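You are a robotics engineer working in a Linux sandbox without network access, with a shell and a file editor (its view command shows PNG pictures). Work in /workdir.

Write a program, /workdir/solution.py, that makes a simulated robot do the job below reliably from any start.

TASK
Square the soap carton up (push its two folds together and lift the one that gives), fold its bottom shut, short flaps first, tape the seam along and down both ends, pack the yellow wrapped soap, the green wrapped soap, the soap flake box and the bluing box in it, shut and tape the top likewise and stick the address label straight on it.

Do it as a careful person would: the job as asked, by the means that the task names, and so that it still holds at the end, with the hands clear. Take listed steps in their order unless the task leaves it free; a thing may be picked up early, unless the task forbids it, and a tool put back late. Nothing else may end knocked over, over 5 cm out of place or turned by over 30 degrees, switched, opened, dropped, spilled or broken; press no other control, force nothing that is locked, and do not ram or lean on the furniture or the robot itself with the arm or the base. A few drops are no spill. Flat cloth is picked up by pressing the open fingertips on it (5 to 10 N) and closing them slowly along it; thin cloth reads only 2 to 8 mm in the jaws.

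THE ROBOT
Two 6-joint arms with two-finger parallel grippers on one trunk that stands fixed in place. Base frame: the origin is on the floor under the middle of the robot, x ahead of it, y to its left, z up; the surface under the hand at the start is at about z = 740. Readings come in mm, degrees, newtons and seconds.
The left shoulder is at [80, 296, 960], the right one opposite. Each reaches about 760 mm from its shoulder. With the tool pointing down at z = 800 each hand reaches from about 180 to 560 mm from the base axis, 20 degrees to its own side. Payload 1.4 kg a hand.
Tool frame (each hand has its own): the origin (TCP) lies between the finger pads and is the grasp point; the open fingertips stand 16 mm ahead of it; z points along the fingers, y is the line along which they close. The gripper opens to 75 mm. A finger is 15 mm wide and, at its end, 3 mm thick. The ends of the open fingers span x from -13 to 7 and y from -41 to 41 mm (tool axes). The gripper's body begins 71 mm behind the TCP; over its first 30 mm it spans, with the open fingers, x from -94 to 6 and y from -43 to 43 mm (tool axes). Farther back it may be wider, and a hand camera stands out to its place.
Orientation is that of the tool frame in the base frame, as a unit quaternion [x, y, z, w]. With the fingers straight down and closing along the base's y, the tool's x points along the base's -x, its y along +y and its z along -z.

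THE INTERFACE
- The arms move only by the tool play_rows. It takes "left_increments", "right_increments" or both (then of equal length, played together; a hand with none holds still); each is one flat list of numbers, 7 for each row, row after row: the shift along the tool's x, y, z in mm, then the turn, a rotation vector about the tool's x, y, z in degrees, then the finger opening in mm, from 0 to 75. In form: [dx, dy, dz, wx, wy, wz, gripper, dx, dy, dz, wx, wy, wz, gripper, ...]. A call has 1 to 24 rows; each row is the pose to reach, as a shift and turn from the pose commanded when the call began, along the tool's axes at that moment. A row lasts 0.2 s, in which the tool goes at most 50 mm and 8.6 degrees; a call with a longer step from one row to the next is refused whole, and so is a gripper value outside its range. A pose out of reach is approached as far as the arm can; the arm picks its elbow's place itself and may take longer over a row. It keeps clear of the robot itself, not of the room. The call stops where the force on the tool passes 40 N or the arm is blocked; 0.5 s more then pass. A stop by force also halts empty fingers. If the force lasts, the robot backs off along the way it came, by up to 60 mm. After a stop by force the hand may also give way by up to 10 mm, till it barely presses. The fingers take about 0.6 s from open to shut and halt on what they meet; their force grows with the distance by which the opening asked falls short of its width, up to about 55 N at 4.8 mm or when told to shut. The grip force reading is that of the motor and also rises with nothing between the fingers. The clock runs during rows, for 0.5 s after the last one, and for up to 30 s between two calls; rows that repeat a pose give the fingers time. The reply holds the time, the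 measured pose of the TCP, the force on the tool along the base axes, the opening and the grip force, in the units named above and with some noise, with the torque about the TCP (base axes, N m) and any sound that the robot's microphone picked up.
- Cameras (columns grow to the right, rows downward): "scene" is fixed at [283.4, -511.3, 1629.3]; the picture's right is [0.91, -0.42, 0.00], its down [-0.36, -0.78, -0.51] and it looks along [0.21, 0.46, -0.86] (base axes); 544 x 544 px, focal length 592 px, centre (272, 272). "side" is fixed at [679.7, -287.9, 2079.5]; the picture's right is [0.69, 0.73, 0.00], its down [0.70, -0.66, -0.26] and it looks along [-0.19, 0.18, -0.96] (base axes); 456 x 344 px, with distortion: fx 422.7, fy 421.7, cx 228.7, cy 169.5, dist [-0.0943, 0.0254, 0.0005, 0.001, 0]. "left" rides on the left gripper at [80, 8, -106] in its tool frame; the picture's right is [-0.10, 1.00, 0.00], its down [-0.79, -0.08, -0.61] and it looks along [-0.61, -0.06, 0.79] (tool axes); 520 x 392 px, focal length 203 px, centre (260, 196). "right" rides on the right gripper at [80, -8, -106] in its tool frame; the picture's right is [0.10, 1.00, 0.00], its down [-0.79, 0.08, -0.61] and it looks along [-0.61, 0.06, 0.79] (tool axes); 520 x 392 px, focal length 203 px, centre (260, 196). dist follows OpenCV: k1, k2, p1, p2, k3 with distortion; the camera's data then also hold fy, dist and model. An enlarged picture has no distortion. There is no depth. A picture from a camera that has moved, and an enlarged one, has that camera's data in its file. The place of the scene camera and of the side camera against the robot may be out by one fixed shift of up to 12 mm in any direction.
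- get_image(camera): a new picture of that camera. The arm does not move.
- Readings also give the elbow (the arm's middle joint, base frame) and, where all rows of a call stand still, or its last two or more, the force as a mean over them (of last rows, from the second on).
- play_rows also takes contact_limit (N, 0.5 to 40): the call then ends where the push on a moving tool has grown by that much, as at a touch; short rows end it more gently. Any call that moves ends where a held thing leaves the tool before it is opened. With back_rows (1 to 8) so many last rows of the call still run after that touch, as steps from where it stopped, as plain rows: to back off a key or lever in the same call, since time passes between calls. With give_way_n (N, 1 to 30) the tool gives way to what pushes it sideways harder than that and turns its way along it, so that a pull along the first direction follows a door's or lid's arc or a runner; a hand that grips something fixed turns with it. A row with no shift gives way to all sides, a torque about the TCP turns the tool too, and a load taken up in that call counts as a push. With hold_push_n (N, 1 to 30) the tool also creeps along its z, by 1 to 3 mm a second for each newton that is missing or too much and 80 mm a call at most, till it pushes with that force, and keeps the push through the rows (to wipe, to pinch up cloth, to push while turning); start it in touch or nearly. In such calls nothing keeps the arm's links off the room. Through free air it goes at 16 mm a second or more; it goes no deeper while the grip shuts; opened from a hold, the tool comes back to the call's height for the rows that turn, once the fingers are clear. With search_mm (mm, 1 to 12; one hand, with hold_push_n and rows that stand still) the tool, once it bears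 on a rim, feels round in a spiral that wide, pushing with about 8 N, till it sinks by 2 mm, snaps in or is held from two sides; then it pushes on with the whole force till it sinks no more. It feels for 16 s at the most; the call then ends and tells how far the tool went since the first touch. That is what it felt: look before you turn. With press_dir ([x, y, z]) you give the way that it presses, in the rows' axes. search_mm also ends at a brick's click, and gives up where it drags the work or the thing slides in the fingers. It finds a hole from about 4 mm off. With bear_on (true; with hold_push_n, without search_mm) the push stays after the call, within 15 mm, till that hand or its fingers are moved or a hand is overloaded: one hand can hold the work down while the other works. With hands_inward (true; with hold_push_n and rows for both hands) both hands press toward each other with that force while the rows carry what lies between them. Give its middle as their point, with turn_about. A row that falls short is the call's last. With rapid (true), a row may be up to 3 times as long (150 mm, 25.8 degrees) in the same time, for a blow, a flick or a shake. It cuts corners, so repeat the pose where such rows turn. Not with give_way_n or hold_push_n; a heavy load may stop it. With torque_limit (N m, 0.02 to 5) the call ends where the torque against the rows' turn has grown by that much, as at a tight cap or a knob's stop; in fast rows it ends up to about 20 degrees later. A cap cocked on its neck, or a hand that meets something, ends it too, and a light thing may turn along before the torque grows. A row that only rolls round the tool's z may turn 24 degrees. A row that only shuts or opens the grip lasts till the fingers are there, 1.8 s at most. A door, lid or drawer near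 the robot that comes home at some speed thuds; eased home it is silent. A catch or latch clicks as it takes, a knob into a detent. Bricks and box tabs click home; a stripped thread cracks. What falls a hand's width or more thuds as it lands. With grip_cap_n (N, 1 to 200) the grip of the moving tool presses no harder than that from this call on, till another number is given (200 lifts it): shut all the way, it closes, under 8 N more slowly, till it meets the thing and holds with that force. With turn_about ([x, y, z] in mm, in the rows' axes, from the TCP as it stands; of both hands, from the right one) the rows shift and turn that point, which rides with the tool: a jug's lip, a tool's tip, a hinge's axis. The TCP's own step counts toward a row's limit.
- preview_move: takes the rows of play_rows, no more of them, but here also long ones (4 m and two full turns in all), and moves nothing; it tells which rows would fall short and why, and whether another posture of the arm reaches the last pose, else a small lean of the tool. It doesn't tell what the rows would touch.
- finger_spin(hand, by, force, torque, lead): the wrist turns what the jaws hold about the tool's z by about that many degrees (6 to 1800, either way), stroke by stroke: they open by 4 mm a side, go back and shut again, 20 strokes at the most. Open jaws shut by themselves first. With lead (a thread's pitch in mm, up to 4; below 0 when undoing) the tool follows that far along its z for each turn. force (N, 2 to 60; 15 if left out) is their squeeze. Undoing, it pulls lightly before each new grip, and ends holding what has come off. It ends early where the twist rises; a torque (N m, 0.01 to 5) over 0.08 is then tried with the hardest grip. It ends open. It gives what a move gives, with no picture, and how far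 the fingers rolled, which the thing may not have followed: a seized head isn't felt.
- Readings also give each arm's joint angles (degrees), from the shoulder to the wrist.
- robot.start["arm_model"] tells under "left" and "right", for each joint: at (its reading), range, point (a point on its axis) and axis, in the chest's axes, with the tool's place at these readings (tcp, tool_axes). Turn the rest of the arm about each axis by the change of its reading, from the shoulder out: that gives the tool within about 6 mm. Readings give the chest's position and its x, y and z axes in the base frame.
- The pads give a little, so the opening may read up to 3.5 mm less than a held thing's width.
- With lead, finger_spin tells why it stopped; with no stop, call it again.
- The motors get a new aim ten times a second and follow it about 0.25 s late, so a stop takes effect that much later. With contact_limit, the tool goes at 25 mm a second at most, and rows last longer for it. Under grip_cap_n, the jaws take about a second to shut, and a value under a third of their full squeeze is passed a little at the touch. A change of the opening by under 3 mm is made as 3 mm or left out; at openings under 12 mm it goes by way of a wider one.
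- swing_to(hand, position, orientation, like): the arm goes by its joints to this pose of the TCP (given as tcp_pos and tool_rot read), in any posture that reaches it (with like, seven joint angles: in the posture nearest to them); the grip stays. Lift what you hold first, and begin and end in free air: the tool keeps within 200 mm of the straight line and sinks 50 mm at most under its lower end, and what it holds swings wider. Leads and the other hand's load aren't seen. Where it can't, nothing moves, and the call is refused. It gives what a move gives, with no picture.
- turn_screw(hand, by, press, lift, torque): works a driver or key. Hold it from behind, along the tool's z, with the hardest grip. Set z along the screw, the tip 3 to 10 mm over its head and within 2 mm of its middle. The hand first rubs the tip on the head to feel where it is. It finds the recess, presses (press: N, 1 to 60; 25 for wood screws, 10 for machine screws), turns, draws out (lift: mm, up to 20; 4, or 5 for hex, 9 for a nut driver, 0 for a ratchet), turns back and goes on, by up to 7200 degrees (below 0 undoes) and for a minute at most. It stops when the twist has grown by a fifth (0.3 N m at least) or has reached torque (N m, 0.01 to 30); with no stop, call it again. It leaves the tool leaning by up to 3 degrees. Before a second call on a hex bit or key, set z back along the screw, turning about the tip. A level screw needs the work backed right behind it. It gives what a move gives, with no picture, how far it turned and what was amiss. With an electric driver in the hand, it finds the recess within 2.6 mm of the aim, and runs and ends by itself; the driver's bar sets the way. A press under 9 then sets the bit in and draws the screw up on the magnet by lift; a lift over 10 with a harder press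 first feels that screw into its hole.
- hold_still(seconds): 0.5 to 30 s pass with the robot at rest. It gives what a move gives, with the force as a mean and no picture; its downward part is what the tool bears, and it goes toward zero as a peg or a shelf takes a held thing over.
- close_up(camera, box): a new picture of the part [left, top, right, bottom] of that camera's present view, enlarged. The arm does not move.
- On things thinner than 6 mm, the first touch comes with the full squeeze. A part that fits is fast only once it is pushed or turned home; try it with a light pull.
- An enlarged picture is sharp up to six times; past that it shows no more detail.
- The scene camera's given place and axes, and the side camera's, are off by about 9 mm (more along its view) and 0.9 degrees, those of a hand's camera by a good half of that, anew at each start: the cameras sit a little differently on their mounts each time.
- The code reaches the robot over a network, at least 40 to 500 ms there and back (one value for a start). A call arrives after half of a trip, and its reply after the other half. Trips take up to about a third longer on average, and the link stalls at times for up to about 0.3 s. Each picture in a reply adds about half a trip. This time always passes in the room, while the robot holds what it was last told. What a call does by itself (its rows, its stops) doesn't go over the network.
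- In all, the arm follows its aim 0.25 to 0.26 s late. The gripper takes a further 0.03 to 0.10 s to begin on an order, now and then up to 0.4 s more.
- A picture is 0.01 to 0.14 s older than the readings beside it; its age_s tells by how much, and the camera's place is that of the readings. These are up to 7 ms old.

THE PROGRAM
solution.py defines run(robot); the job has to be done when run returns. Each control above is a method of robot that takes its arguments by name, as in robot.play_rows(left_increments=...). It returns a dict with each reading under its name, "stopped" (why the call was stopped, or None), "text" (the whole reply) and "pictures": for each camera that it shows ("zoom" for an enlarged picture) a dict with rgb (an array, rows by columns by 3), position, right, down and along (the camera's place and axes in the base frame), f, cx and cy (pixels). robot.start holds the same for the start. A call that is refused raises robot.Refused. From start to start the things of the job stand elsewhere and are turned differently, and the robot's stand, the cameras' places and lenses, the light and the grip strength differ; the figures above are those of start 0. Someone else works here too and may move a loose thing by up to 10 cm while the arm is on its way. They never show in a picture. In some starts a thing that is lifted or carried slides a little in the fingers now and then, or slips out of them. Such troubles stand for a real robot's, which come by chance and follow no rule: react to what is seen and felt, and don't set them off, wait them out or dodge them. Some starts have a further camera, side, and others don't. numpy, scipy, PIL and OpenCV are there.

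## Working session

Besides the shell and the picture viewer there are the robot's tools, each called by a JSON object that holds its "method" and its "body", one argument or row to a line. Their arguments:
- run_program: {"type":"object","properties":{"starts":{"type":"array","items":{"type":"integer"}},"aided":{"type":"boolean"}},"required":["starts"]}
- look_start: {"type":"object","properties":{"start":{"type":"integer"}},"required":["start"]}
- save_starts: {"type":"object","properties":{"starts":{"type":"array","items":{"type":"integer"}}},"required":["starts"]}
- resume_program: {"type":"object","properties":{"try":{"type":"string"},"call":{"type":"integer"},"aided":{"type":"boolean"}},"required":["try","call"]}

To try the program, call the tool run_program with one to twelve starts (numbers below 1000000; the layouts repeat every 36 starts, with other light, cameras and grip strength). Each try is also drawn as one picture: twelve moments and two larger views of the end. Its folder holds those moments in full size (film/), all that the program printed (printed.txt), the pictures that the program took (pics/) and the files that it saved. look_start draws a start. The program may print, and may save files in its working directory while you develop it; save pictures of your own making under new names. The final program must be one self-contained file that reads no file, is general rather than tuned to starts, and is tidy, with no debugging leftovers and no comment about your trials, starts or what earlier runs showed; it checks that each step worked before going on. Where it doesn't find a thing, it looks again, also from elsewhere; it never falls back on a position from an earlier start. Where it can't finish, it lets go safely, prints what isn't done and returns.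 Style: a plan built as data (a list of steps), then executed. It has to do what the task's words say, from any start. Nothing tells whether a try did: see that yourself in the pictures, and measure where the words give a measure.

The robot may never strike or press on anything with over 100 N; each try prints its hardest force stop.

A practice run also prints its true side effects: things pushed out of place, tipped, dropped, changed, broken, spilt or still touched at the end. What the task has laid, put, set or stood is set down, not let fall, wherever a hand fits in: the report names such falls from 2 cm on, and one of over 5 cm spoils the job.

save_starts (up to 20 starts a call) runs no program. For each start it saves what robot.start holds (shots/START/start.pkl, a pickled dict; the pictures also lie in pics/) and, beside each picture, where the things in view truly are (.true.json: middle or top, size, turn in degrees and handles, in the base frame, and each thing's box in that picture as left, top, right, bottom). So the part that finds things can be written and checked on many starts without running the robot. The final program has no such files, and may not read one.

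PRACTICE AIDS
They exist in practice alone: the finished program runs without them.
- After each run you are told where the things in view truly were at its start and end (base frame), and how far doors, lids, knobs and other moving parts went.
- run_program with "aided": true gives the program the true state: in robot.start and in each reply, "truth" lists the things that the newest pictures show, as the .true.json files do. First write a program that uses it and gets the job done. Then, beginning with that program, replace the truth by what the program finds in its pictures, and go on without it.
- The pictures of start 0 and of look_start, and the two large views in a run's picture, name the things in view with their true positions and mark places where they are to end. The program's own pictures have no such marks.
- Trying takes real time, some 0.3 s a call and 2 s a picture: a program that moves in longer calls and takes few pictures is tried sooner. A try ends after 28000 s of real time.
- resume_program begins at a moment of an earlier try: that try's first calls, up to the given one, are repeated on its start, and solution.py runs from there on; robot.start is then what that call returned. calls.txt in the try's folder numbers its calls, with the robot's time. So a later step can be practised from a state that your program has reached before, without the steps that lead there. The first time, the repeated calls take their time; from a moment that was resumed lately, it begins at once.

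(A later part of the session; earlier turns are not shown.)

```bash
cd /workdir && cat src/j_job.py src/l_square.py
```

```text
# ---------------------------------------------------------------- what is known, and looking again

SURVEY = {"left": [(12, 5, 104, 66, 90, 10), (12, 8, 100, 62, 112, -55), (40, -2, 108, 62, 116, -80),
                   (20, 22, 80, 48, 80, -75), (8, 8, 116, 42, 56, 40), (20, 18, 86, 76, 72, 85)],
          "right": [(6, 5, 104, 66, 90, 5), (-12, 8, 100, 62, 112, -62), (14, -2, 108, 62, 118, -100),
                    (20, 22, 80, 48, 80, -75), (8, 8, 116, 42, 56, 40), (20, 18, 86, 76, 72, 85)]}
REST = {"left": forward("left", (-5, 2, 98, 72, 90, 0)), "right": forward("right", (-18, 2, 98, 72, 90, 0))}
GUN_BLOCKS = [span(Pose(), (-297, -160), (18, 42), (-29, 18)), span(Pose(), (-165, -52), (-5, 112), (-29, 29)),
              span(Pose(), (-60, 12), (-12, 35), (-29, 27))]
THING_MATCH, CARTON_MATCH = 0.4, 0.16


class Job:
    """The robot, and all that is known of the table and the things on it."""

    def __init__(self, robot):
        self.rig = Rig(robot)
        self.table = self.carton = self.gun = self.gun_home = self.feeder = None
        self.goods, self.packed, self.clutter = {}, {}, []
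        self.square_at = self.route = self.work = self.zone = self.keeping = None
        self.holding, self.pressing, self.lost = {}, False, set()

    def things(self):
        """Blocks for each of the loose things on the table."""
        things = {name: [block] for name, block in self.goods.items()}
        if self.gun:
            things["gun"] = [block.moved(self.gun) for block in GUN_BLOCKS]
        if self.feeder:
            things["feeder"] = [FEEDER.moved(self.feeder), Block(self.feeder, LABEL)]
        if self.carton:
            things["carton"] = self.carton.blocks()
        carried = [name for name, _ in self.holding.values()]
        return {name: blocks for name, blocks in things.items() if name not in carried}

    def take_up(self, hand, name, grasp, balls):
        self.holding[hand], self.rig.held[hand] = (name, grasp), placed(grasp.inv(), balls)

    def let_be(self, hand, place):
        name, self.rig.held[hand] = self.holding.pop(hand)[0], NOTHING
        if name in GOODS:
            self.goods[name] = place
        if name == "gun":
            self.gun = place

    def obstacles(self, *without):
        return self.clutter + [b for name, blocks in self.things().items() if name not in without for b in blocks]

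    def travel(self, goals, grips=None, **options):
        """Takes hands to their goals; an idle hand that would be in the way goes to rest."""
        for hand, goal in list(goals.items()):
            idle = OTHER[hand] not in goals and not (self.keeping or self.pressing)
            wanted = np.vstack([hand_balls(hand, p, 75, inverse(hand, p)) for p in (goal, goal.backed(-80))])
            if idle and balls_apart(wanted, self.rig.balls(OTHER[hand])).min() < 60:
                goals = {**goals, OTHER[hand]: REST[OTHER[hand]]}
        travel(self.rig, goals, self.obstacles(), grips, **options)


def look_round(job, postures=range(6)):
    """Views of the whole table from several postures of both arms."""
    views = []
    for k in postures:
        job.travel({h: forward(h, SURVEY[h][k]) for h in HANDS}, dict.fromkeys(HANDS, 75), rest=2)
        views += [job.rig.look(camera) for camera in (CAMERAS if k == 1 else HANDS)]
    return views


def sure(found, least, what):
    pose, match = found
    if match < least:
        raise Trouble(f"the {what} is not to be seen")
    return pose


def survey(job):
    """Calibrates arms and cameras by views of the table, and finds all things in them."""
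    rig = job.rig
    views = look_round(job)
    calibration = calibrate(views, rig.nominal_mounts)
    log('calibrated', calibration['good'], calibration['miss'])  # DEV
    if min(calibration["good"][h] for h in HANDS) < 150:
        raise Trouble("the cameras show too little of the table")
    rig.adopt(calibration)
    middle = level_grid(np.arange(330, 640, 10.0), np.arange(-450, 250, 10.0), TABLE)
    for camera in CAMERAS:
        tints = [chroma(v.sample(v.rgb, middle))[v.sees(middle)] for v in views if v.camera == camera]
        rig.casts[camera] = np.median(np.vstack(tints), axis=0) - WOOD
    for view in views:
        view.cast = rig.casts[view.camera]
    table = job.table = Table(views)
    job.goods = {name: sure(find_good(views, table, name), THING_MATCH, name) for name in GOODS}
    job.feeder = sure(find_label(views, table), THING_MATCH, "label")
    job.gun = job.gun_home = sure(find_gun(views, table), THING_MATCH - 0.1, "tape gun")
    job.carton = Carton(sure(find_flat(views, table), CARTON_MATCH, "carton"), 2.0)
    job.clutter = table.clutter(views, [b for blocks in job.things().values() for b in blocks])
    dev_survey(job, views)  # DEV


def stand_back(job, hands=HANDS):
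    """Takes hands to where they look down on the carton from either side."""
    target, goals = job.carton.pose.p, {}
    for hand in hands:
        def pose(x):
            fingers = unit(target + vec(0, 0, 30) - x[:3])
            return Pose(x[:3], tool_axes(fingers, (-1, 0, -1)) @ rz(x[3]))

        usual = (335, target[1] + 215, 1010, 0) if hand == "left" else (315, target[1] - 190, 1020, 0)
        x = tune(lambda x: [Stance({hand: pose(x)}, openings={hand: 75})], usual, (25, 25, 20, 20), job.obstacles())[0]
        goals[hand] = pose(x)
    job.travel(goals, rest=2)


def see_carton(job, *flaps, reach=16, swing=5):
    """Measures where the carton is and how the named upper flaps stand; gives how far it was off (mm)."""
    carton, before = job.carton, job.carton.pose
    for attempt in range(2):
        views = job.rig.look_at(before.p, 420 + 2 * reach + 150 * attempt)
        for far, turned in ((reach, swing), (112, 36)):
            sight = Sight(views, before.p, 230 + far, job.obstacles("carton")[len(job.clutter):])
            pose = sight.fit(carton.model(), before, far, turned)
            seen = Carton(pose, carton.wall, carton.upper, carton.lower)
            for flap in flaps:
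                seen.upper[flap] = flap_angle(sight, seen, flap)
            if flaps:
                seen.pose = sight.fit(seen.model(), pose, 6, 1)
            match = sight.match(seen.model(), seen.pose)
            dev_carton(job, views, seen, match, flaps)  # DEV
            if match > CARTON_MATCH:
                job.carton = seen
                return np.dot(before.gap(seen.pose), (1, 2.5))
        if job.keeping or job.holding or job.pressing:
            break
        stand_back(job)
    raise Trouble("the carton is not to be seen as it should stand")


def flap_angle(sight, carton, flap):
    def score(angle, blur):
        return sight.scores(carton.flap_model(flap, angle), carton.pose, np.zeros((1, 3)), blur)[0]

    rough = max(np.arange(-15, 106, 3.0), key=lambda a: score(a, 2.1))
    return max(rough + np.arange(-2, 3.0), key=lambda a: score(a, 1.2))


def approach(job, plan, grips, *flaps):
    """Takes hands to the start that plan() gives with its moves, again if the carton has moved meanwhile."""
    for _ in range(3):
        start, moves = plan()
        job.travel(start, grips, rest=1)
        if see_carton(job, *flaps) < 7:
            return moves
    raise Trouble("the carton does not stay in place")


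def see_close(job, model, guess, size, hand):
    """The pose of a thing that is about at guess, from a close look; None if it is not there."""
    views = job.rig.look_at(guess.p, size + 120, ("scene", hand))
    pose, match = best_fit(views, model, [guess], size, 16, 16, job.carton.blocks())
    dev_thing(job, views, model, guess, pose, match)  # DEV
    return pose if match > THING_MATCH else None


def search(job, find, what):
    """Looks for a thing all over the table: from where the hands are, then from elsewhere."""
    found, match = find([job.rig.look(camera) for camera in CAMERAS], job.table)
    log('   searched', what, match)  # DEV
    if match > THING_MATCH + 0.1:
        return found
    return sure(find(look_round(job, (1, 3, 5)), job.table), THING_MATCH - 0.1, what)

# ---------------------------------------------------------------- making room and squaring the carton

PAD, PAD_NORMAL = vec(0, 7.7, 3), vec(0, cos(20), sin(20))
RAMP, SLIDE = -32, 40


def at_fold(hand, front, across, height, lean, force=(0, 0), spin=0.0):
    """A closed hand with its fingertip (left) or the finger's outside (right) in the carton's middle plane."""
    point, axes = (TIP if hand == "left" else PAD), front.R @ rx(lean) @ DOWN @ turn(spin * PAD_NORMAL)
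    pose = Pose(front((0, across, height)) - axes @ point, axes)
    return pushing(hand, pose, front.R @ vec(0, *force), point) if any(force) else pose


def at_corner(front, wall, spin, push=0.0, draw=0.0):
    """The right hand under the fold that rises, pushing along the right wall and drawing it round."""
    foot = -114 - np.interp(wall, (55, 90), (0, SLIDE))
    force = push * vec(cos(wall), -sin(wall)) + draw * vec(sin(wall), cos(wall))
    return at_fold("right", front, foot - 170 * cos(wall) - 3 * sin(wall), 7.5 + 170 * sin(wall),
                   np.interp(wall, (35, 65, 90, 135), (0, -25, -28, -36)), force, np.interp(wall, (20, 70), (0, spin)))


def corner_spin(rig, front):
    """The spin of the right hand that leaves its joints most room on the fold's way, and that room."""
    rooms = {spin: min(rig.room("right", at_corner(front, wall, spin)) for wall in (35, 70, 90, 110, 137))
             for spin in range(-60, 61, 10)}
    spin = max(rooms, key=lambda s: min(rooms[s], 15) - abs(s) / 20)
    return spin, rooms[spin]


def flat_block(front):
    return span(front, (-137, 137), (-292, 122), (0, 15))


def squaring_zone(front):
    """The space that carton and hands sweep in squaring and the quarter turn."""
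    return [span(front, (-137, 165), (-292, 125), (0, 180)), span(front, (-137, 137), (100, 205), (55, 180)),
            span(front, (-12, 45), (120, 215), (0, 100)), span(front, (-20, 100), (130, 235), (28, 100)),
            span(front, (-12, 40), (-318, -290), (0, 100))]


def working_zone(work):
    return [span(work, (-150, 130), (-135, 135), (0, 250))]


def drag_routes(start, goal):
    back = Pose((goal.p[0], *start.p[1:]), start.R)
    return [[start, goal], [start, back, goal], [start, Pose(back.p, goal.R), goal], [start, Pose(goal.p, start.R), goal]]


def drag_zone(route):
    return [flat_block(a.towards(b, share)) for a, b in zip(route, route[1:]) for share in (0.25, 0.5, 0.75, 1)]


def choose_places(job):
    """Where to square the carton, how to draw it there and where to work on it: in easy reach,
    clear of the feeder and the gun, and with few goods in the way."""
    rig, things, start = job.rig, job.things(), job.carton.front()
    fixed = np.vstack([block.dots() for block in things["feeder"] + things["gun"]])
    goods = [good.dots() for good in job.goods.values()]
    room_now = np.minimum(clearances(fixed, [flat_block(start)]) - 1, 15)

    def crowding(zone, wanted):
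        return np.max(wanted - clearances(fixed, zone), initial=0) + 1.5 * sum(clearances(g, zone).min() < 12 for g in goods)

    def work_cost(work):
        off_table = max(0, job.table.near + 135 - work.p[0])
        return crowding(working_zone(work), 22) + math.dist(work.p[:2], (420, -175)) / 8 + off_table / 3

    job.work = min((Pose((x, y, TABLE), rz(35)) for x in range(385, 441, 11) for y in range(-215, -140, 10)), key=work_cost)
    options = []
    for x, y, yaw in itertools.product(range(370, 441, 14), range(-230, -60, 16), (0, 4, 8)):
        front = Pose((x, y, TABLE), rz(yaw))
        cost = crowding(squaring_zone(front), 15) + max(0, job.table.near + 90 - x) + math.dist((x, y), (400, -150)) / 40
        options.append((cost, front))
    best = np.inf, None, None
    for cost, front in sorted(options, key=lambda option: option[0]):
        if cost > best[0]:
            break
        pressed = {"left": at_fold("left", front, 122, 0, RAMP, (-20, -12)), "right": at_fold("right", front, -286, 36, 0, (22, 0))}
        rooms = [rig.room(h, pose) for h, pose in pressed.items()] + [corner_spin(rig, front)[1]]
        cost += max(0, 10 - min(rooms)) * 1.5
        for route in drag_routes(start, front):
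            best = min(best, (cost + crowding(drag_zone(route), room_now) + len(route) / 3, front, route), key=lambda b: b[0])
    cost, job.square_at, job.route = best
    spot = Pose(hand_over_spot(job))
    job.zone = (drag_zone(job.route) + squaring_zone(job.square_at) + working_zone(job.work)
                + [span(spot, (-55, 55), (-55, 55), (0, 50))])
    log('places', job.square_at.p, heading(job.square_at.R[:, 0]), 'route', len(job.route), 'work', job.work.p, 'cost %.1f %.1f' % (cost, work_cost(job.work)))  # DEV


def make_room(job):
    """Sets aside the goods that lie where the carton and the hands will need room."""
    choose_places(job)
    for _ in range(len(GOODS) + 1):
        in_way = [name for name, good in job.goods.items() if clearances(good.dots(), job.zone[:-1]).min() < 10]
        if not in_way:
            return
        shift_good(job, min(in_way, key=lambda name: PickPlan(job, name, "left").strain), False)
    raise Trouble("goods still lie in the way")


def drag_plan(job, route):
    """For each hand, its pose on the flat carton as a function of the carton's place and of a gap."""
    presses = {}
    for hand, middle in (("left", 25), ("right", -175)):
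        def press(x, front, gap=0.0, middle=middle):
            point = front((105 * np.tanh(x[0] / 105), middle + 80 * np.tanh(x[1] / 80), 11))
            return touching(leaning(front, *x[2:]), point, UP, gap)

        def stances(x):
            return [Stance({hand: press(x, front, gap)}, [span(front, (-137, 137), (-292, 122), (0, 10))])
                    for front in route for gap in (0, 35)]

        x, left = tune(stances, (-10, 0, 0, -8 * SIDE[hand], 0), (40, 35, 12, 12, 30), job.obstacles("carton"))
        log('  drag', hand, x, round(left, 1))  # DEV
        presses[hand] = functools.partial(press, x)
    return presses


def draw_near(job):
    """Slides the flat carton to where it is to be squared, under a fingertip of each hand."""
    rig = job.rig
    for attempt in range(3):
        if job.carton.wall > 10 or np.dot(job.carton.front().gap(job.square_at), (1, 4)) < 14 + 8 * attempt:
            return

        def plan():
            route = [job.carton.front()] + job.route[1:][-1 if attempt else 0:]
            presses = drag_plan(job, route)
            return {h: presses[h](route[0], 35) for h in HANDS}, (route, presses)

        route, presses = approach(job, plan, dict.fromkeys(HANDS, 0))

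        def pressing(front, toward):
            drags = {h: presses[h](toward)(TIP) - presses[h](front)(TIP) for h in HANDS}
            return {h: pushing(h, presses[h](front), 3 * d / (np.linalg.norm(d) + 0.5) - 7 * UP) for h, d in drags.items()}

        rig.both([{h: presses[h](route[0]) for h in HANDS}, pressing(route[0], route[0])], step=12, rest=1)
        rig.both([pressing(a.towards(b, k), a.towards(b, k + 0.1)) for a, b in zip(route, route[1:])
                  for k in np.linspace(0, 1, 5)], step=12, spin=3, rest=2)
        st(rig, 'dragged')  # DEV
        rig.both([pressing(route[-1], route[-1]), {h: presses[h](route[-1], 60) for h in HANDS}], step=15, rest=1)
        job.carton.pose = lying(route[-1], job.carton.wall)
        see_carton(job, reach=48, swing=12)
    raise Trouble("the flat carton does not come along")


def see_walls(job, front):
    """Measures the carton as it lies about there on its front wall, with the angle between its walls."""
    stand_back(job)
    sight = Sight(job.rig.look_at(lying(front, 80).p, 520), lying(front, 80).p, 340, job.obstacles("carton")[len(job.clutter):])

    def match(front, wall):
        return sight.match(Carton(front, wall).model(), lying(front, wall), 2.1)

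    def fitted(front, wall, reach, swing):
        return Carton(sight.fit(Carton(front, wall).model(), lying(front, wall), reach, swing), wall).front()

    options = []
    for wall in (88, 76, 100, 2, 25, 45, 60):
        place = fitted(front, wall, 48, 10)
        wall = max(np.clip(wall + np.arange(-12, 13.0), 2, 135), key=lambda w: match(place, w))
        place = fitted(place, wall, 8, 2)
        options.append((match(place, wall), place, wall))
        if options[-1][0] > CARTON_MATCH + 0.08:
            break
    _, place, wall = max(options, key=lambda option: option[0])
    log('  walls', [(round(o[0], 2), o[2]) for o in options])  # DEV
    job.carton = Carton(lying(place, wall), wall)


def square_up(job):
    """Pushes the two folds together and lifts the right one, then leans the walls over so that they stay square."""
    rig = job.rig
    if job.carton.wall > 10:
        see_walls(job, job.carton.front())

    def plan():
        front, wall = job.carton.front(), job.carton.wall
        right = at_fold("right", front, -308, 50, 0) if wall < 10 else at_corner(front, wall, 0).shifted(front.R @ (0, -25, 25))
        return {"left": at_fold("left", front, 160 + max(0, wall - 60), 50, RAMP), "right": right}, None

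    approach(job, plan, dict.fromkeys(HANDS, 0))
    front, start = job.carton.front(), job.carton.wall
    spin = corner_spin(rig, front)[0]
    left, right = (functools.partial(at_fold, hand, front) for hand in HANDS)
    if start < 10:
        rig.both([{"left": left(135, 8, RAMP), "right": right(-308, 20, 0)}], step=20)
        rig.follow({"left": [left(128, 2, RAMP), left(122, 0, RAMP, (-6, -8)), left(122, 0, RAMP, (-7, -12))],
                    "right": [right(-297, 13, 0, (0, -2)), right(-290, 13, 0, (4, -1)), right(-290, 13, 0, (7, 0)),
                              right(-288, 36, 0, (8, 2))]}, step=8)
        rig.both([{"left": left(122, 0, RAMP, (-20, -12)), "right": right(-286, 36, 0, (22, 0))}], step=10, spin=3, rest=1)
    rising = []
    for wall in np.arange(min(max(15, start), 90), 91, 5):
        push, lifted = np.interp(wall, (10, 25, 45, 90), (20, 13, 6, 3)), np.interp(wall, (45, 55), (0, 1))
        foot = 124 - np.interp(wall, (55, 90), (0, SLIDE)) + 5 * lifted
        rising.append({"left": left(foot, 11 * lifted, RAMP, (-push * cos(wall) - 1.5, np.interp(wall, (40, 50), (-6, 0)))),
                       "right": at_corner(front, wall, spin, push, 1.3)})
    rig.both(rising + [{"left": rising[-1]["left"], "right": at_corner(front, 90, spin, 6, 1.3)}], step=14, spin=4)
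    st(rig, 'square')  # DEV
    job.carton = Carton(lying(front @ Pose((0, -SLIDE, 0)), 90))
    rig.go("left", left(140 - SLIDE, 15, RAMP), left(190 - SLIDE, 105, RAMP))
    job.travel({"left": left(290, 190, -10)})
    rig.go("right", *[at_corner(front, wall, spin, 5, 1.3) for wall in np.linspace(95, 137, 8)], step=14)
    rig.wait(8)
    rig.go("right", *[at_corner(front, wall, spin, 3) for wall in np.linspace(137, 88, 8)],
           at_corner(front, 88, spin).shifted(front.R @ (0, -25, 30)), step=20)
    see_walls(job, job.carton.front())
    see_carton(job)
    if abs(job.carton.wall - 90) > 9:
        raise Trouble("the carton has not come square")
```

```bash
cd /workdir && cat src/m_turn.py src/y_run.py dev/dbg.py dev/lib.py
```

```text
# ---------------------------------------------------------------- turning the carton between two fingertips

def pinch_pose(axis, hand, x, gap=0.0):
    """Closed fingertips on a short wall, where the y of axis meets it."""
    slant, swing, roll = x
    normal, along = -SIDE[hand] * axis.R[:, 1], axis.R @ vec(sin(swing), 0, -cos(swing))
    axes = tool_axes(along * sin(slant) - normal * cos(slant), np.cross(axis.R[:, 1], along)) @ rz(-SIDE[hand] * roll)
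    return touching(axes, axis.p + normal * (HALF_LENGTH + BOARD / 2), normal, gap)


def carry(job, stages_of, squeeze):
    """Pinches the carton and takes the pinch through stages (lists of axes), pausing after each for it to swing."""
    rig = job.rig

    def plan():
        stages, leans = stages_of(job.carton.pose), {}
        axes = [axis for stage in stages for axis in stage]
        keys = [(axes[0], 25), (axes[-1], 25), (axes[0], 0)] + [(stage[-1], 0) for stage in stages]
        for hand in HANDS:
            def stances(x):
                return [Stance({hand: pinch_pose(axis, hand, x, gap)}, [Block(axis, (330, 247, 330))]) for axis, gap in keys]

            leans[hand], left = tune(stances, (52, 40, -18), (8, 25, 4), job.obstacles("carton"))
            log('  pinch', hand, leans[hand], round(left, 1))  # DEV
        return {h: pinch_pose(axes[0], h, leans[h], 25) for h in HANDS}, leans

    leans = approach(job, plan, dict.fromkeys(HANDS, 0))
    stages = stages_of(job.carton.pose)

    def pinch(axis, gap=0.0, force=0.0, lift=0.0):
        return {h: pushing(h, pinch_pose(axis, h, leans[h], gap), force * SIDE[h] * axis.R[:, 1] + lift * UP) for h in HANDS}

    rig.both([pinch(stages[0][0], 2), pinch(stages[0][0], 0, squeeze)], step=8, rest=1)
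    for stage in stages:
        rig.both([pinch(axis, 0, squeeze, 0.6) for axis in stage], step=9, spin=3, rest=3)
        dev_note(job, 'carry')  # DEV
    rig.both([pinch(stages[-1][-1], 25)], step=12, rest=1)
    rig.both([{h: pose.backed(60) for h, pose in pinch(stages[-1][-1], 25).items()}], step=30)


def level_frame(box):
    """The frame on the table under the carton's middle, with its y along the carton's."""
    return Pose((*box.p[:2], TABLE), rz(heading(box.R[:, 1]) - 90))


def ahead(frame, *places):
    return [frame @ Pose((x, 0, z)) for x, z in places]


def work_pose(job, upright):
    return standing(*job.work.p[:2], heading(job.work.R[:, 0]), upright)


def turn_bottom_up(job):
    """Lifted near its bottom end, the lying carton swings to hang upside down, and is set down so."""
    def stages(box):
        swing = ahead(level_frame(box), (-36, box.p[2] - TABLE - 12), (-24, 135), (4, 180), (34, 208))
        over, down = ahead(job.work, (-12, 213), (-12, 171))
        return [swing, [swing[-1].towards(over, k) for k in np.linspace(0, 1, 6)], [down]]

    if job.carton.pose.R[2, 2] < 0.5:
        carry(job, stages, 4)
        job.carton = Carton(work_pose(job, False), job.carton.wall)
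    bring_to_work(job, False)


def turn_upright(job):
    """Lifted low and off its middle, the carton swings most of the way over, and is laid on its bottom."""
    def stages(box):
        start = ahead(level_frame(box), (-19, box.p[2] - TABLE - 35), (-19, box.p[2] - TABLE - 15))
        return [start + ahead(job.work, (-5, 145), (0, 164)), ahead(job.work, (-55, 160)),
                ahead(job.work, (-50, 137), (-15, 132), (12, 114), (32, 87), (19, 87))]

    if job.carton.lower == OPEN:
        carry(job, stages, 8)
        job.carton = Carton(work_pose(job, True), lower=SHUT)
    bring_to_work(job, True)


def bring_to_work(job, upright):
    """Checks how the carton stands, and lifts it to the work place if it is off."""
    def stages(box):
        height = box.p[2] - TABLE + 28
        start, goal = level_frame(box) @ Pose((0, 0, height)), job.work @ Pose((0, 0, height))
        return [[start] + [start.towards(goal, k).shifted(12 * UP) for k in np.linspace(0, 1, 5)] + [goal]]

    for attempt in range(3):
        stand_back(job)
        see_carton(job, reach=48, swing=14)
        far, turned = level_frame(job.carton.pose).gap(job.work)
        if far < 26 + 8 * attempt and turned < 4.5 + attempt:
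            return
        carry(job, stages, 6)
        job.carton.pose = work_pose(job, upright)
    raise Trouble("the carton does not come to stand in its place")

# ---------------------------------------------------------------- the plan

def closing(end):
    return [(f"fold the {end}'s short flaps", fold_short_flaps),
            (f"fold the {end}'s far long flap", fold_long_flap, "far"),
            (f"fold the {end}'s near long flap", fold_long_flap, "near"),
            (f"tape the {end}", tape)]


PLAN = [("find the things", survey),
        ("make room", make_room),
        ("draw the flat carton near", draw_near),
        ("square the carton up", square_up),
        ("turn it bottom up", turn_bottom_up),
        *closing("bottom"),
        ("turn it upright", turn_upright),
        *[(f"pack the {name}", pack, name) for name in GOODS],
        *closing("top"),
        ("put the tape gun back", return_gun),
        ("stick the label on", stick_label),
        ("check the label", check_label)]
TRIES = 3


def set_down(job, hand):
    """Puts away the gun or the good that a hand still holds; if that has slipped out, finds it again."""
    rig, name = job.rig, job.holding[hand][0]
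    if rig.opening(hand) < (0.15 if name == "label" else 12):
        job.let_be(hand, job.gun if name == "gun" else job.goods.get(name))
        job.lost.add(name)
    elif name == "gun":
        lay_gun(job, job.gun)
    elif name in GOODS:
        put(job, hand, job.goods[name], 28, 22)


def let_go(job):
    """After trouble: both hands let go of the carton, put away what they hold and draw back."""
    rig, job.keeping, job.pressing = job.rig, None, False
    for hand in HANDS:
        rig.go(hand, rig.pose(hand), may_stop=True)
        if hand not in job.holding and 1 < rig.opening(hand) < 15:
            rig.set_grip(hand, 25, may_stop=True)
    for hand in HANDS:
        near = job.carton and clearances(rig.balls(hand), job.obstacles()).min() < 15
        if near and hand not in job.holding:
            rig.go(hand, rig.pose(hand).backed(60), step=20, may_stop=True)
    for hand in list(job.holding):
        set_down(job, hand)
    if job.carton:
        stand_back(job)


def attempt(what, step, *arguments):
    try:
        step(*arguments)
    except (Trouble, arguments[0].rig.robot.Refused) as trouble:
        print(f"{what}: {trouble}")
        dev_trouble(arguments[0], what, trouble)  # DEV
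        return False
    return True


def run(robot):
    job = Job(robot)
    job, first = dev_start(job)  # DEV
    for number, (what, step, *arguments) in enumerate(PLAN):
        if not dev_step(job, number, first, what): continue  # DEV
        for _ in range(TRIES):
            if attempt(what, step, job, *arguments):
                break
            attempt("let go", let_go, job)
        else:
            print("Not done:", "; ".join(later[0] for later in PLAN[number:]))
            return
        dev_done(job, number, what)  # DEV
    print("The carton is packed, taped and labelled.")

# ---- dev helpers
import pickle, time, os, glob, traceback
np.set_printoptions(linewidth=200, suppress=True, precision=1)
LOG = open('log.txt', 'w')
T0 = time.time()
class DEV: now = 0; mine = Pose(); truth = {}; last = 99; stop_on_trouble = 2; troubles = 0; n = 0; notes = True; calls = 0
def log(*a): print(*a, file=LOG, flush=True)
def st(rig, tag=''):
    for h in HANDS:
        P = rig.pose(h); Aim = rig.aim[h]
        log(' ', tag, h[0], 't=%.0f' % rig.reply['time_s'], 'p', P.p, 'err', P.p - Aim.p, turn_of(P.R @ Aim.R.T), 'F', np.array(rig.reply[h + '_ft_force']), 'op', rig.opening(h), 'room %.0f' % rig.room(h, Aim))
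def dump(name, x): pickle.dump(x, open(name, 'wb'))
def plain(v): return dict(rgb=v.rgb, camera=v.camera, f=v.f, centre=v.centre, told=(v.told.p, v.told.R), pose=(v.pose.p, v.pose.R), free=v.free, cast=v.cast, joints=getattr(v, 'joints', None))
def unplain(d):
    v = View.__new__(View); v.cast = np.zeros(3); v.__dict__.update(d); v.told = Pose(*d['told']); v.pose = Pose(*d['pose']); return v
class Spy:
    def __init__(self, robot):
        self._robot = robot; self.start = robot.start; self.Refused = robot.Refused; self.note(robot.start)
    def note(self, r):
        DEV.now = r.get('time_s', DEV.now)
        if not r.get('pictures'): return
        T = r.get('truth') or []
        if isinstance(T, dict): T = T.get('things', T)
        for t in T:
            name = t['name'].replace('soap carton ', '')
            key = (name, tuple(np.round(np.array(t['centre']) / 25))) if name == 'wrapped soap' else (name,)
            DEV.truth[key] = dict(t, name=name, t=DEV.now)
    def __getattr__(self, name):
        def call(**k):
            r = getattr(self._robot, name)(**k); self.note(r); DEV.calls += 1
            return r
        return call
def fresh(age=6.0):
    D = {}
    for t in sorted(DEV.truth.values(), key=lambda t: -t['t']):
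        if t['t'] > DEV.now - age:
            t = dict(t); name = t['name']
            if 'centre' in t: t['centre'] = DEV.mine(t['centre'])
            if 'axis' in t: t['axis'] = DEV.mine.R @ t['axis']
            if 'yaw' in t: t['yaw'] = t['yaw'] + heading(DEV.mine.R[:, 0])
            while name in D: name += "'"
            D[name] = t
    return D
def wall_angle(D):
    a = [t['now'] if 'back' not in k else 180 - t['now'] for k, t in D.items() if k.endswith('wall')]
    return a[0] if a else None
def box_of(D):
    us = [-np.array(t['axis']) for k, t in D.items() if k.endswith('wall')]
    sg = {'front bottom flap': 1, 'front top flap': -1, 'back bottom flap': -1, 'back top flap': 1}
    vs = [s * np.array(D[k]['axis']) for k, s in sg.items() if k in D]
    if not us or not vs: return None
    u = unit(np.mean(us, 0)); v = unit(np.mean(vs, 0)); v = unit(v - u * (u @ v)); R = np.column_stack([u, v, np.cross(u, v)])
    a = wall_angle(D); d = R @ vec(0, -cos(a), sin(a)); n = R @ vec(0, sin(a), cos(a)); w = R[:, 2]
    offs = {'soap carton': -85 * d - 1.75 * w, 'back wall': 85 * d + 1.75 * w, 'left wall': 120 * v + 1.75 * n, 'right wall': -120 * v - 1.75 * n}
    return Pose(np.mean([np.array(D[k]['centre']) - o for k, o in offs.items() if k in D], 0), R)
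def carton_truth(D=None):
    D = D or fresh(); K = box_of(D)
    fl = {''.join(w[0] for w in k.split()[:2]): round(t['now']) for k, t in sorted(D.items()) if 'flap' in k and "'" not in k and abs(t['now']) > 1}
    if K is None: return None, 'no truth %s' % fl if fl else ''
    return K, 'TRUE %s yaw %.1f top %s walls %s %s' % (K.p, heading(K.R[:, 1]) - 90, np.round(K.R[:, 0] * 100).astype(int), wall_angle(D), fl)
def overlay(v, model, pose, size, out=300):
    m = np.array(model.marks); m = m[~hidden(pose.inv()(v.pose.p), m[:, :3], model.blocks)]
    c = v.project(pose(m[:, :3].mean(0))) if len(m) else v.centre; r = size / 2 * v.f / np.linalg.norm(pose.p - v.pose.p); k = out / 2 / r
    im = cv2.warpAffine(v.rgb, np.array([[k, 0, out / 2 - k * c[0]], [0, k, out / 2 - k * c[1]]]), (out, out), flags=cv2.INTER_CUBIC)
    for u, x in zip((v.project(pose(m[:, :3])) - c) * k + out / 2, m):
        if abs(u).max() < 2000: cv2.circle(im, tuple(int(round(a)) for a in u), 1, (0, 255, 255) if x[6] < 0 else (255, 255, 255) if x[7] > 0 else (0, 0, 0), -1)
    return im
def keep(job, kind, views, model, pose, size, **more):
    DEV.n += 1; name = 'v%04d_%s' % (job.rig.reply['time_s'], kind)
    if views:
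        cv2.imwrite(name + '.png', np.hstack([overlay(v, model, pose, size) for v in views[:3]])[..., ::-1])
        pdump(name + '.pkl', dict(views=[plain(v) for v in views], pose=pose, truth=fresh(), obstacles=job.obstacles('carton')[len(job.clutter):], **more))
    return name
def nearest(D, names, p):
    c = [t for t in D.values() if t['name'] in names]
    return min(c, key=lambda t: np.linalg.norm(t['centre'] - p)) if c else None
GOOD_NAMES = ('wrapped soap', 'soap flake box', 'bluing box')
def dev_survey(job, views):
    D = fresh(999); pairs = []
    dump('survey.pkl', dict(views=[plain(v) for v in views], start=list(DEV.truth.values()), truth=[]))
    for p, names in [(g.pose.p, GOOD_NAMES) for g in job.goods.values()] + [(job.feeder.p, ('address label',)), (job.gun((-141.5, 50.5, 0)), ('red tape gun',)), (job.carton.front().p, ('soap carton',))]:
        t = nearest(D, names, p)
        if t and np.linalg.norm((t['centre'] - p)[:2]) < 25: pairs.append((t['centre'][:2], p[:2]))
    log('  table', job.table.near, job.table.left, 'carton', job.carton.front().p, '%.1f' % heading(job.carton.front().R[:, 0]), 'gun', job.gun.p, '%.0f' % heading(job.gun.R[:, 0]), 'label', job.feeder.p, {k[:5]: g.pose.p[:2].round().tolist() for k, g in job.goods.items()})
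    if len(pairs) > 2:
        a, b = map(np.array, zip(*pairs)); ca, cb = a.mean(0), b.mean(0); A, B = a - ca, b - cb
        ang = math.degrees(math.atan2((A[:, 0] * B[:, 1] - A[:, 1] * B[:, 0]).sum(), (A * B).sum()))
        DEV.mine = Pose(np.r_[cb, 0] - rz(ang) @ np.r_[ca, 0], rz(ang))
        log('  frame', DEV.mine.p, '%.2f' % ang, 'resid', np.linalg.norm(DEV.mine(np.c_[a, 0 * a[:, 0]])[:, :2] - b, axis=1))
def dev_carton(job, views, seen, match, flaps):
    name = keep(job, 'carton', views, seen.model(), seen.pose, 480, before=job.carton, seen=seen, flaps=flaps)
    K, text = carton_truth(); yaw = heading(seen.pose.R[:, 1]) - 90
    err = 'err %s %.1f' % (seen.pose.p - K.p, wrap(yaw - heading(K.R[:, 1]) + 90)) if K else ''
    log('  %s m=%.2f' % (name, match), ''.join(v.camera[0] for v in views), seen.pose.p, '%.1f' % yaw, 'moved %.0f %.1f' % job.carton.pose.gap(seen.pose), {f: seen.upper[f] for f in flaps} or '', err, text)
def dev_thing(job, views, model, guess, pose, match):
    size = 2.2 * np.linalg.norm(model.marks[:, :3], axis=1).max() + 40
    name = keep(job, 'thing', views, model, pose, size, guess=guess, marks=model.marks, blocks=model.blocks, spacing=model.spacing, carton=job.carton); D = fresh(); err = ''
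    if size > 350: P, names, yaw0 = pose @ Pose(-ROLL) @ Pose((-141.5, 50.5, 0)), ('red tape gun',), 0
    elif size > 220: P, names, yaw0 = pose, ('address label',), 90
    else: P, names, yaw0 = pose, GOOD_NAMES, 0
    t = nearest(D, names, P.p)
    if t: err = '%s err %s %.1f tilt %s' % (t['name'], P.p - t['centre'], wrap(heading(P.R[:, 0]) - t['yaw'] - yaw0, 180), t.get('tilt'))
    log('  %s m=%.2f' % (name, match), ''.join(v.camera[0] for v in views), pose.p, 'moved %.0f %.1f' % guess.gap(pose), err)
def dev_shot(job, size=520):
    if DEV.notes and job.carton: job.rig.look_at(job.carton.pose.p, size, ('scene',)); return True
def dev_note(job, tag):
    st(job.rig, tag)
    if dev_shot(job): log('   ', tag, carton_truth(fresh(0.5))[1])
def dev_gun(job, tag):
    rig = job.rig; box = job.carton.pose; G = box.inv() @ rig.pose('right') @ job.holding['right'][1].inv()
    text = ''
    if tag in ('ready', 'mid', 'bottom', 'cut') and dev_shot(job, 600):
        t = fresh(0.5).get('red tape gun'); text = carton_truth(fresh(0.5))[1]
        if t: text = 'gun err %s ' % (G((-141.5, 50.5, 0)) - box.inv()(t['centre'])) + text
    log('  gun', tag, 't=%.0f' % rig.reply['time_s'], G.p - (0, 0, 52.25), 'op', rig.opening('right'), rig.heard, text)
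class _P(pickle.Pickler):
    def persistent_id(self, o):
        if isinstance(o, type) and globals().get(o.__name__) is o and o.__name__ not in ('Rotation',): return ('c', o.__name__)
        if o is self.robot: return ('r',)
class _U(pickle.Unpickler):
    def persistent_load(self, pid): return globals()[pid[1]] if pid[0] == 'c' else self.robot
def pdump(name, x, robot=_P):
    with open(name, 'wb') as f:
        p = _P(f, 4); p.robot = robot; p.dump(x)
def pload(name, robot=0):
    u = _U(open(name, 'rb')); u.robot = robot; return u.load()
def dev_done(job, number, what):
    rig = job.rig; rig.wait(0.5); r = rig.reply
    pdump('/workdir/dev/ck/%.2f_%d_%d.pkl' % (r['time_s'], r['left_tcp_pos'][0], r['right_tcp_pos'][0]), (what, job, DEV.mine, DEV.calls), rig.robot)
    log('DONE', number, what, 'call', DEV.calls, 't=%.1f real %.0f cpu %.0f' % (r['time_s'], time.time() - T0, time.process_time()))
def dev_start(job):
    robot = Spy(job.rig.robot); job.rig.robot = robot; r = robot.start; DEV.now = r['time_s']
    if r['time_s'] < 1: return job, 0
    def far(f):
        t, a, b = map(float, os.path.basename(f)[:-4].split('_'))
        return 5 * abs(t - r['time_s']) + abs(a - r['left_tcp_pos'][0]) + abs(b - r['right_tcp_pos'][0]) - os.path.getmtime(f) * 1e-9
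    f = min(glob.glob('/workdir/dev/ck/*.pkl'), key=far); what, old, DEV.mine, DEV.calls = pload(f, robot); log('RESTORED', what, f)
    job.__dict__.update(old.__dict__); job.rig.reply = r
    return job, [p[0] for p in PLAN].index(what) + 1
def dev_step(job, number, first, what):
    if first <= number <= DEV.last: log('---', number, what); return True
class Enough(BaseException): pass
def dev_trouble(job, what, trouble):
    log('TROUBLE', what, trouble, [(f.name, f.lineno) for f in traceback.extract_tb(trouble.__traceback__)][1:]); st(job.rig)
    try: dev_shot(job, 800)
    except Exception: pass
    DEV.troubles += 1
    if DEV.troubles >= DEV.stop_on_trouble: raise Enough()
_Rig_init = Rig.__init__
def _init(self, robot):
    if 'scene' not in robot.start.get('pictures', {}): robot = type('R', (), dict(start=dict(robot.start, pictures={'scene': dict(rgb=np.zeros((8, 8, 3), np.uint8), f=1, cx=1, cy=1, position=(0, 0, 0), right=(1, 0, 0), down=(0, 1, 0), along=(0, 0, 1))}), real=robot))
    _Rig_init(self, robot); self.robot = getattr(robot, 'real', robot) if isinstance(robot, type) else robot
Rig.__init__ = _init
_run = run
def run(robot):
    try: _run(robot)
    except Enough: print('dev: stopped')
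    except Exception: log(traceback.format_exc()); raise
import glob, os
os.chdir('/workdir/dev')
for f in sorted(glob.glob('/workdir/src/[a-y]_*.py')) + ['/workdir/dev/dbg.py']:
    exec(compile(open(f).read(), f, 'exec'))
os.chdir('/workdir')
def log(*a): print(*a, flush=True)
def save(img, name='t'): cv2.imwrite(f'/workdir/dev/{name}.png', img[..., ::-1])
def grid_of(ims, cols):
    h = max(i.shape[0] for i in ims); w = max(i.shape[1] for i in ims)
    ims = [np.pad(i, ((0, h - i.shape[0]), (0, w - i.shape[1]), (0, 0))) for i in ims]
    ims += [np.zeros_like(ims[0])] * (-len(ims) % cols)
    return np.vstack([np.hstack(ims[i:i + cols]) for i in range(0, len(ims), cols)])
def why(stances,obstacles=[]):
    for i,s in enumerate(stances):
        for h,p in s.poses.items():
            q=inverse(h,p); B=hand_balls(h,p,s.openings.get(h,0),q)
            c=clearances(B,s.work+[TABLE_TOP]); d=clearances(B,list(obstacles)+s.others+ROBOT); n=len(FINGER_BALLS)*2
            print('   ',i,h[0],np.round(q).astype(int),'finger %.0f body %.0f(%d) obst %.0f(%d)'%(c[20:n].min(),c[n:].min(),c[n:].argmin(),d.min(),d.argmin()-n),'strain %.1f'%strain(s,list(obstacles)).max())
def ck(run, what):
    """the job as it was after a step of a run"""
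    for l in open('/workdir/runs/%s/log.txt' % run):
        if l.startswith('DONE') and what in l:
            t = float(l.split(' t=')[1].split()[0]); m = os.path.getmtime('/workdir/runs/%s/log.txt' % run)
            c = [f for f in glob.glob('/workdir/dev/ck/*.pkl') if abs(float(os.path.basename(f).split('_')[0]) - t) < 0.06 and os.path.getmtime(f) < m + 1]
            return pload(max(c, key=os.path.getmtime))[1]
def pics_of(run):
    import json
    for f in sorted(glob.glob('/workdir/runs/%s/pics/*.png' % run)):
        d = json.load(open(f[:-4] + '.json')); d['rgb'] = cv2.imread(f)[..., ::-1].copy(); yield os.path.basename(f)[:-4], d
```

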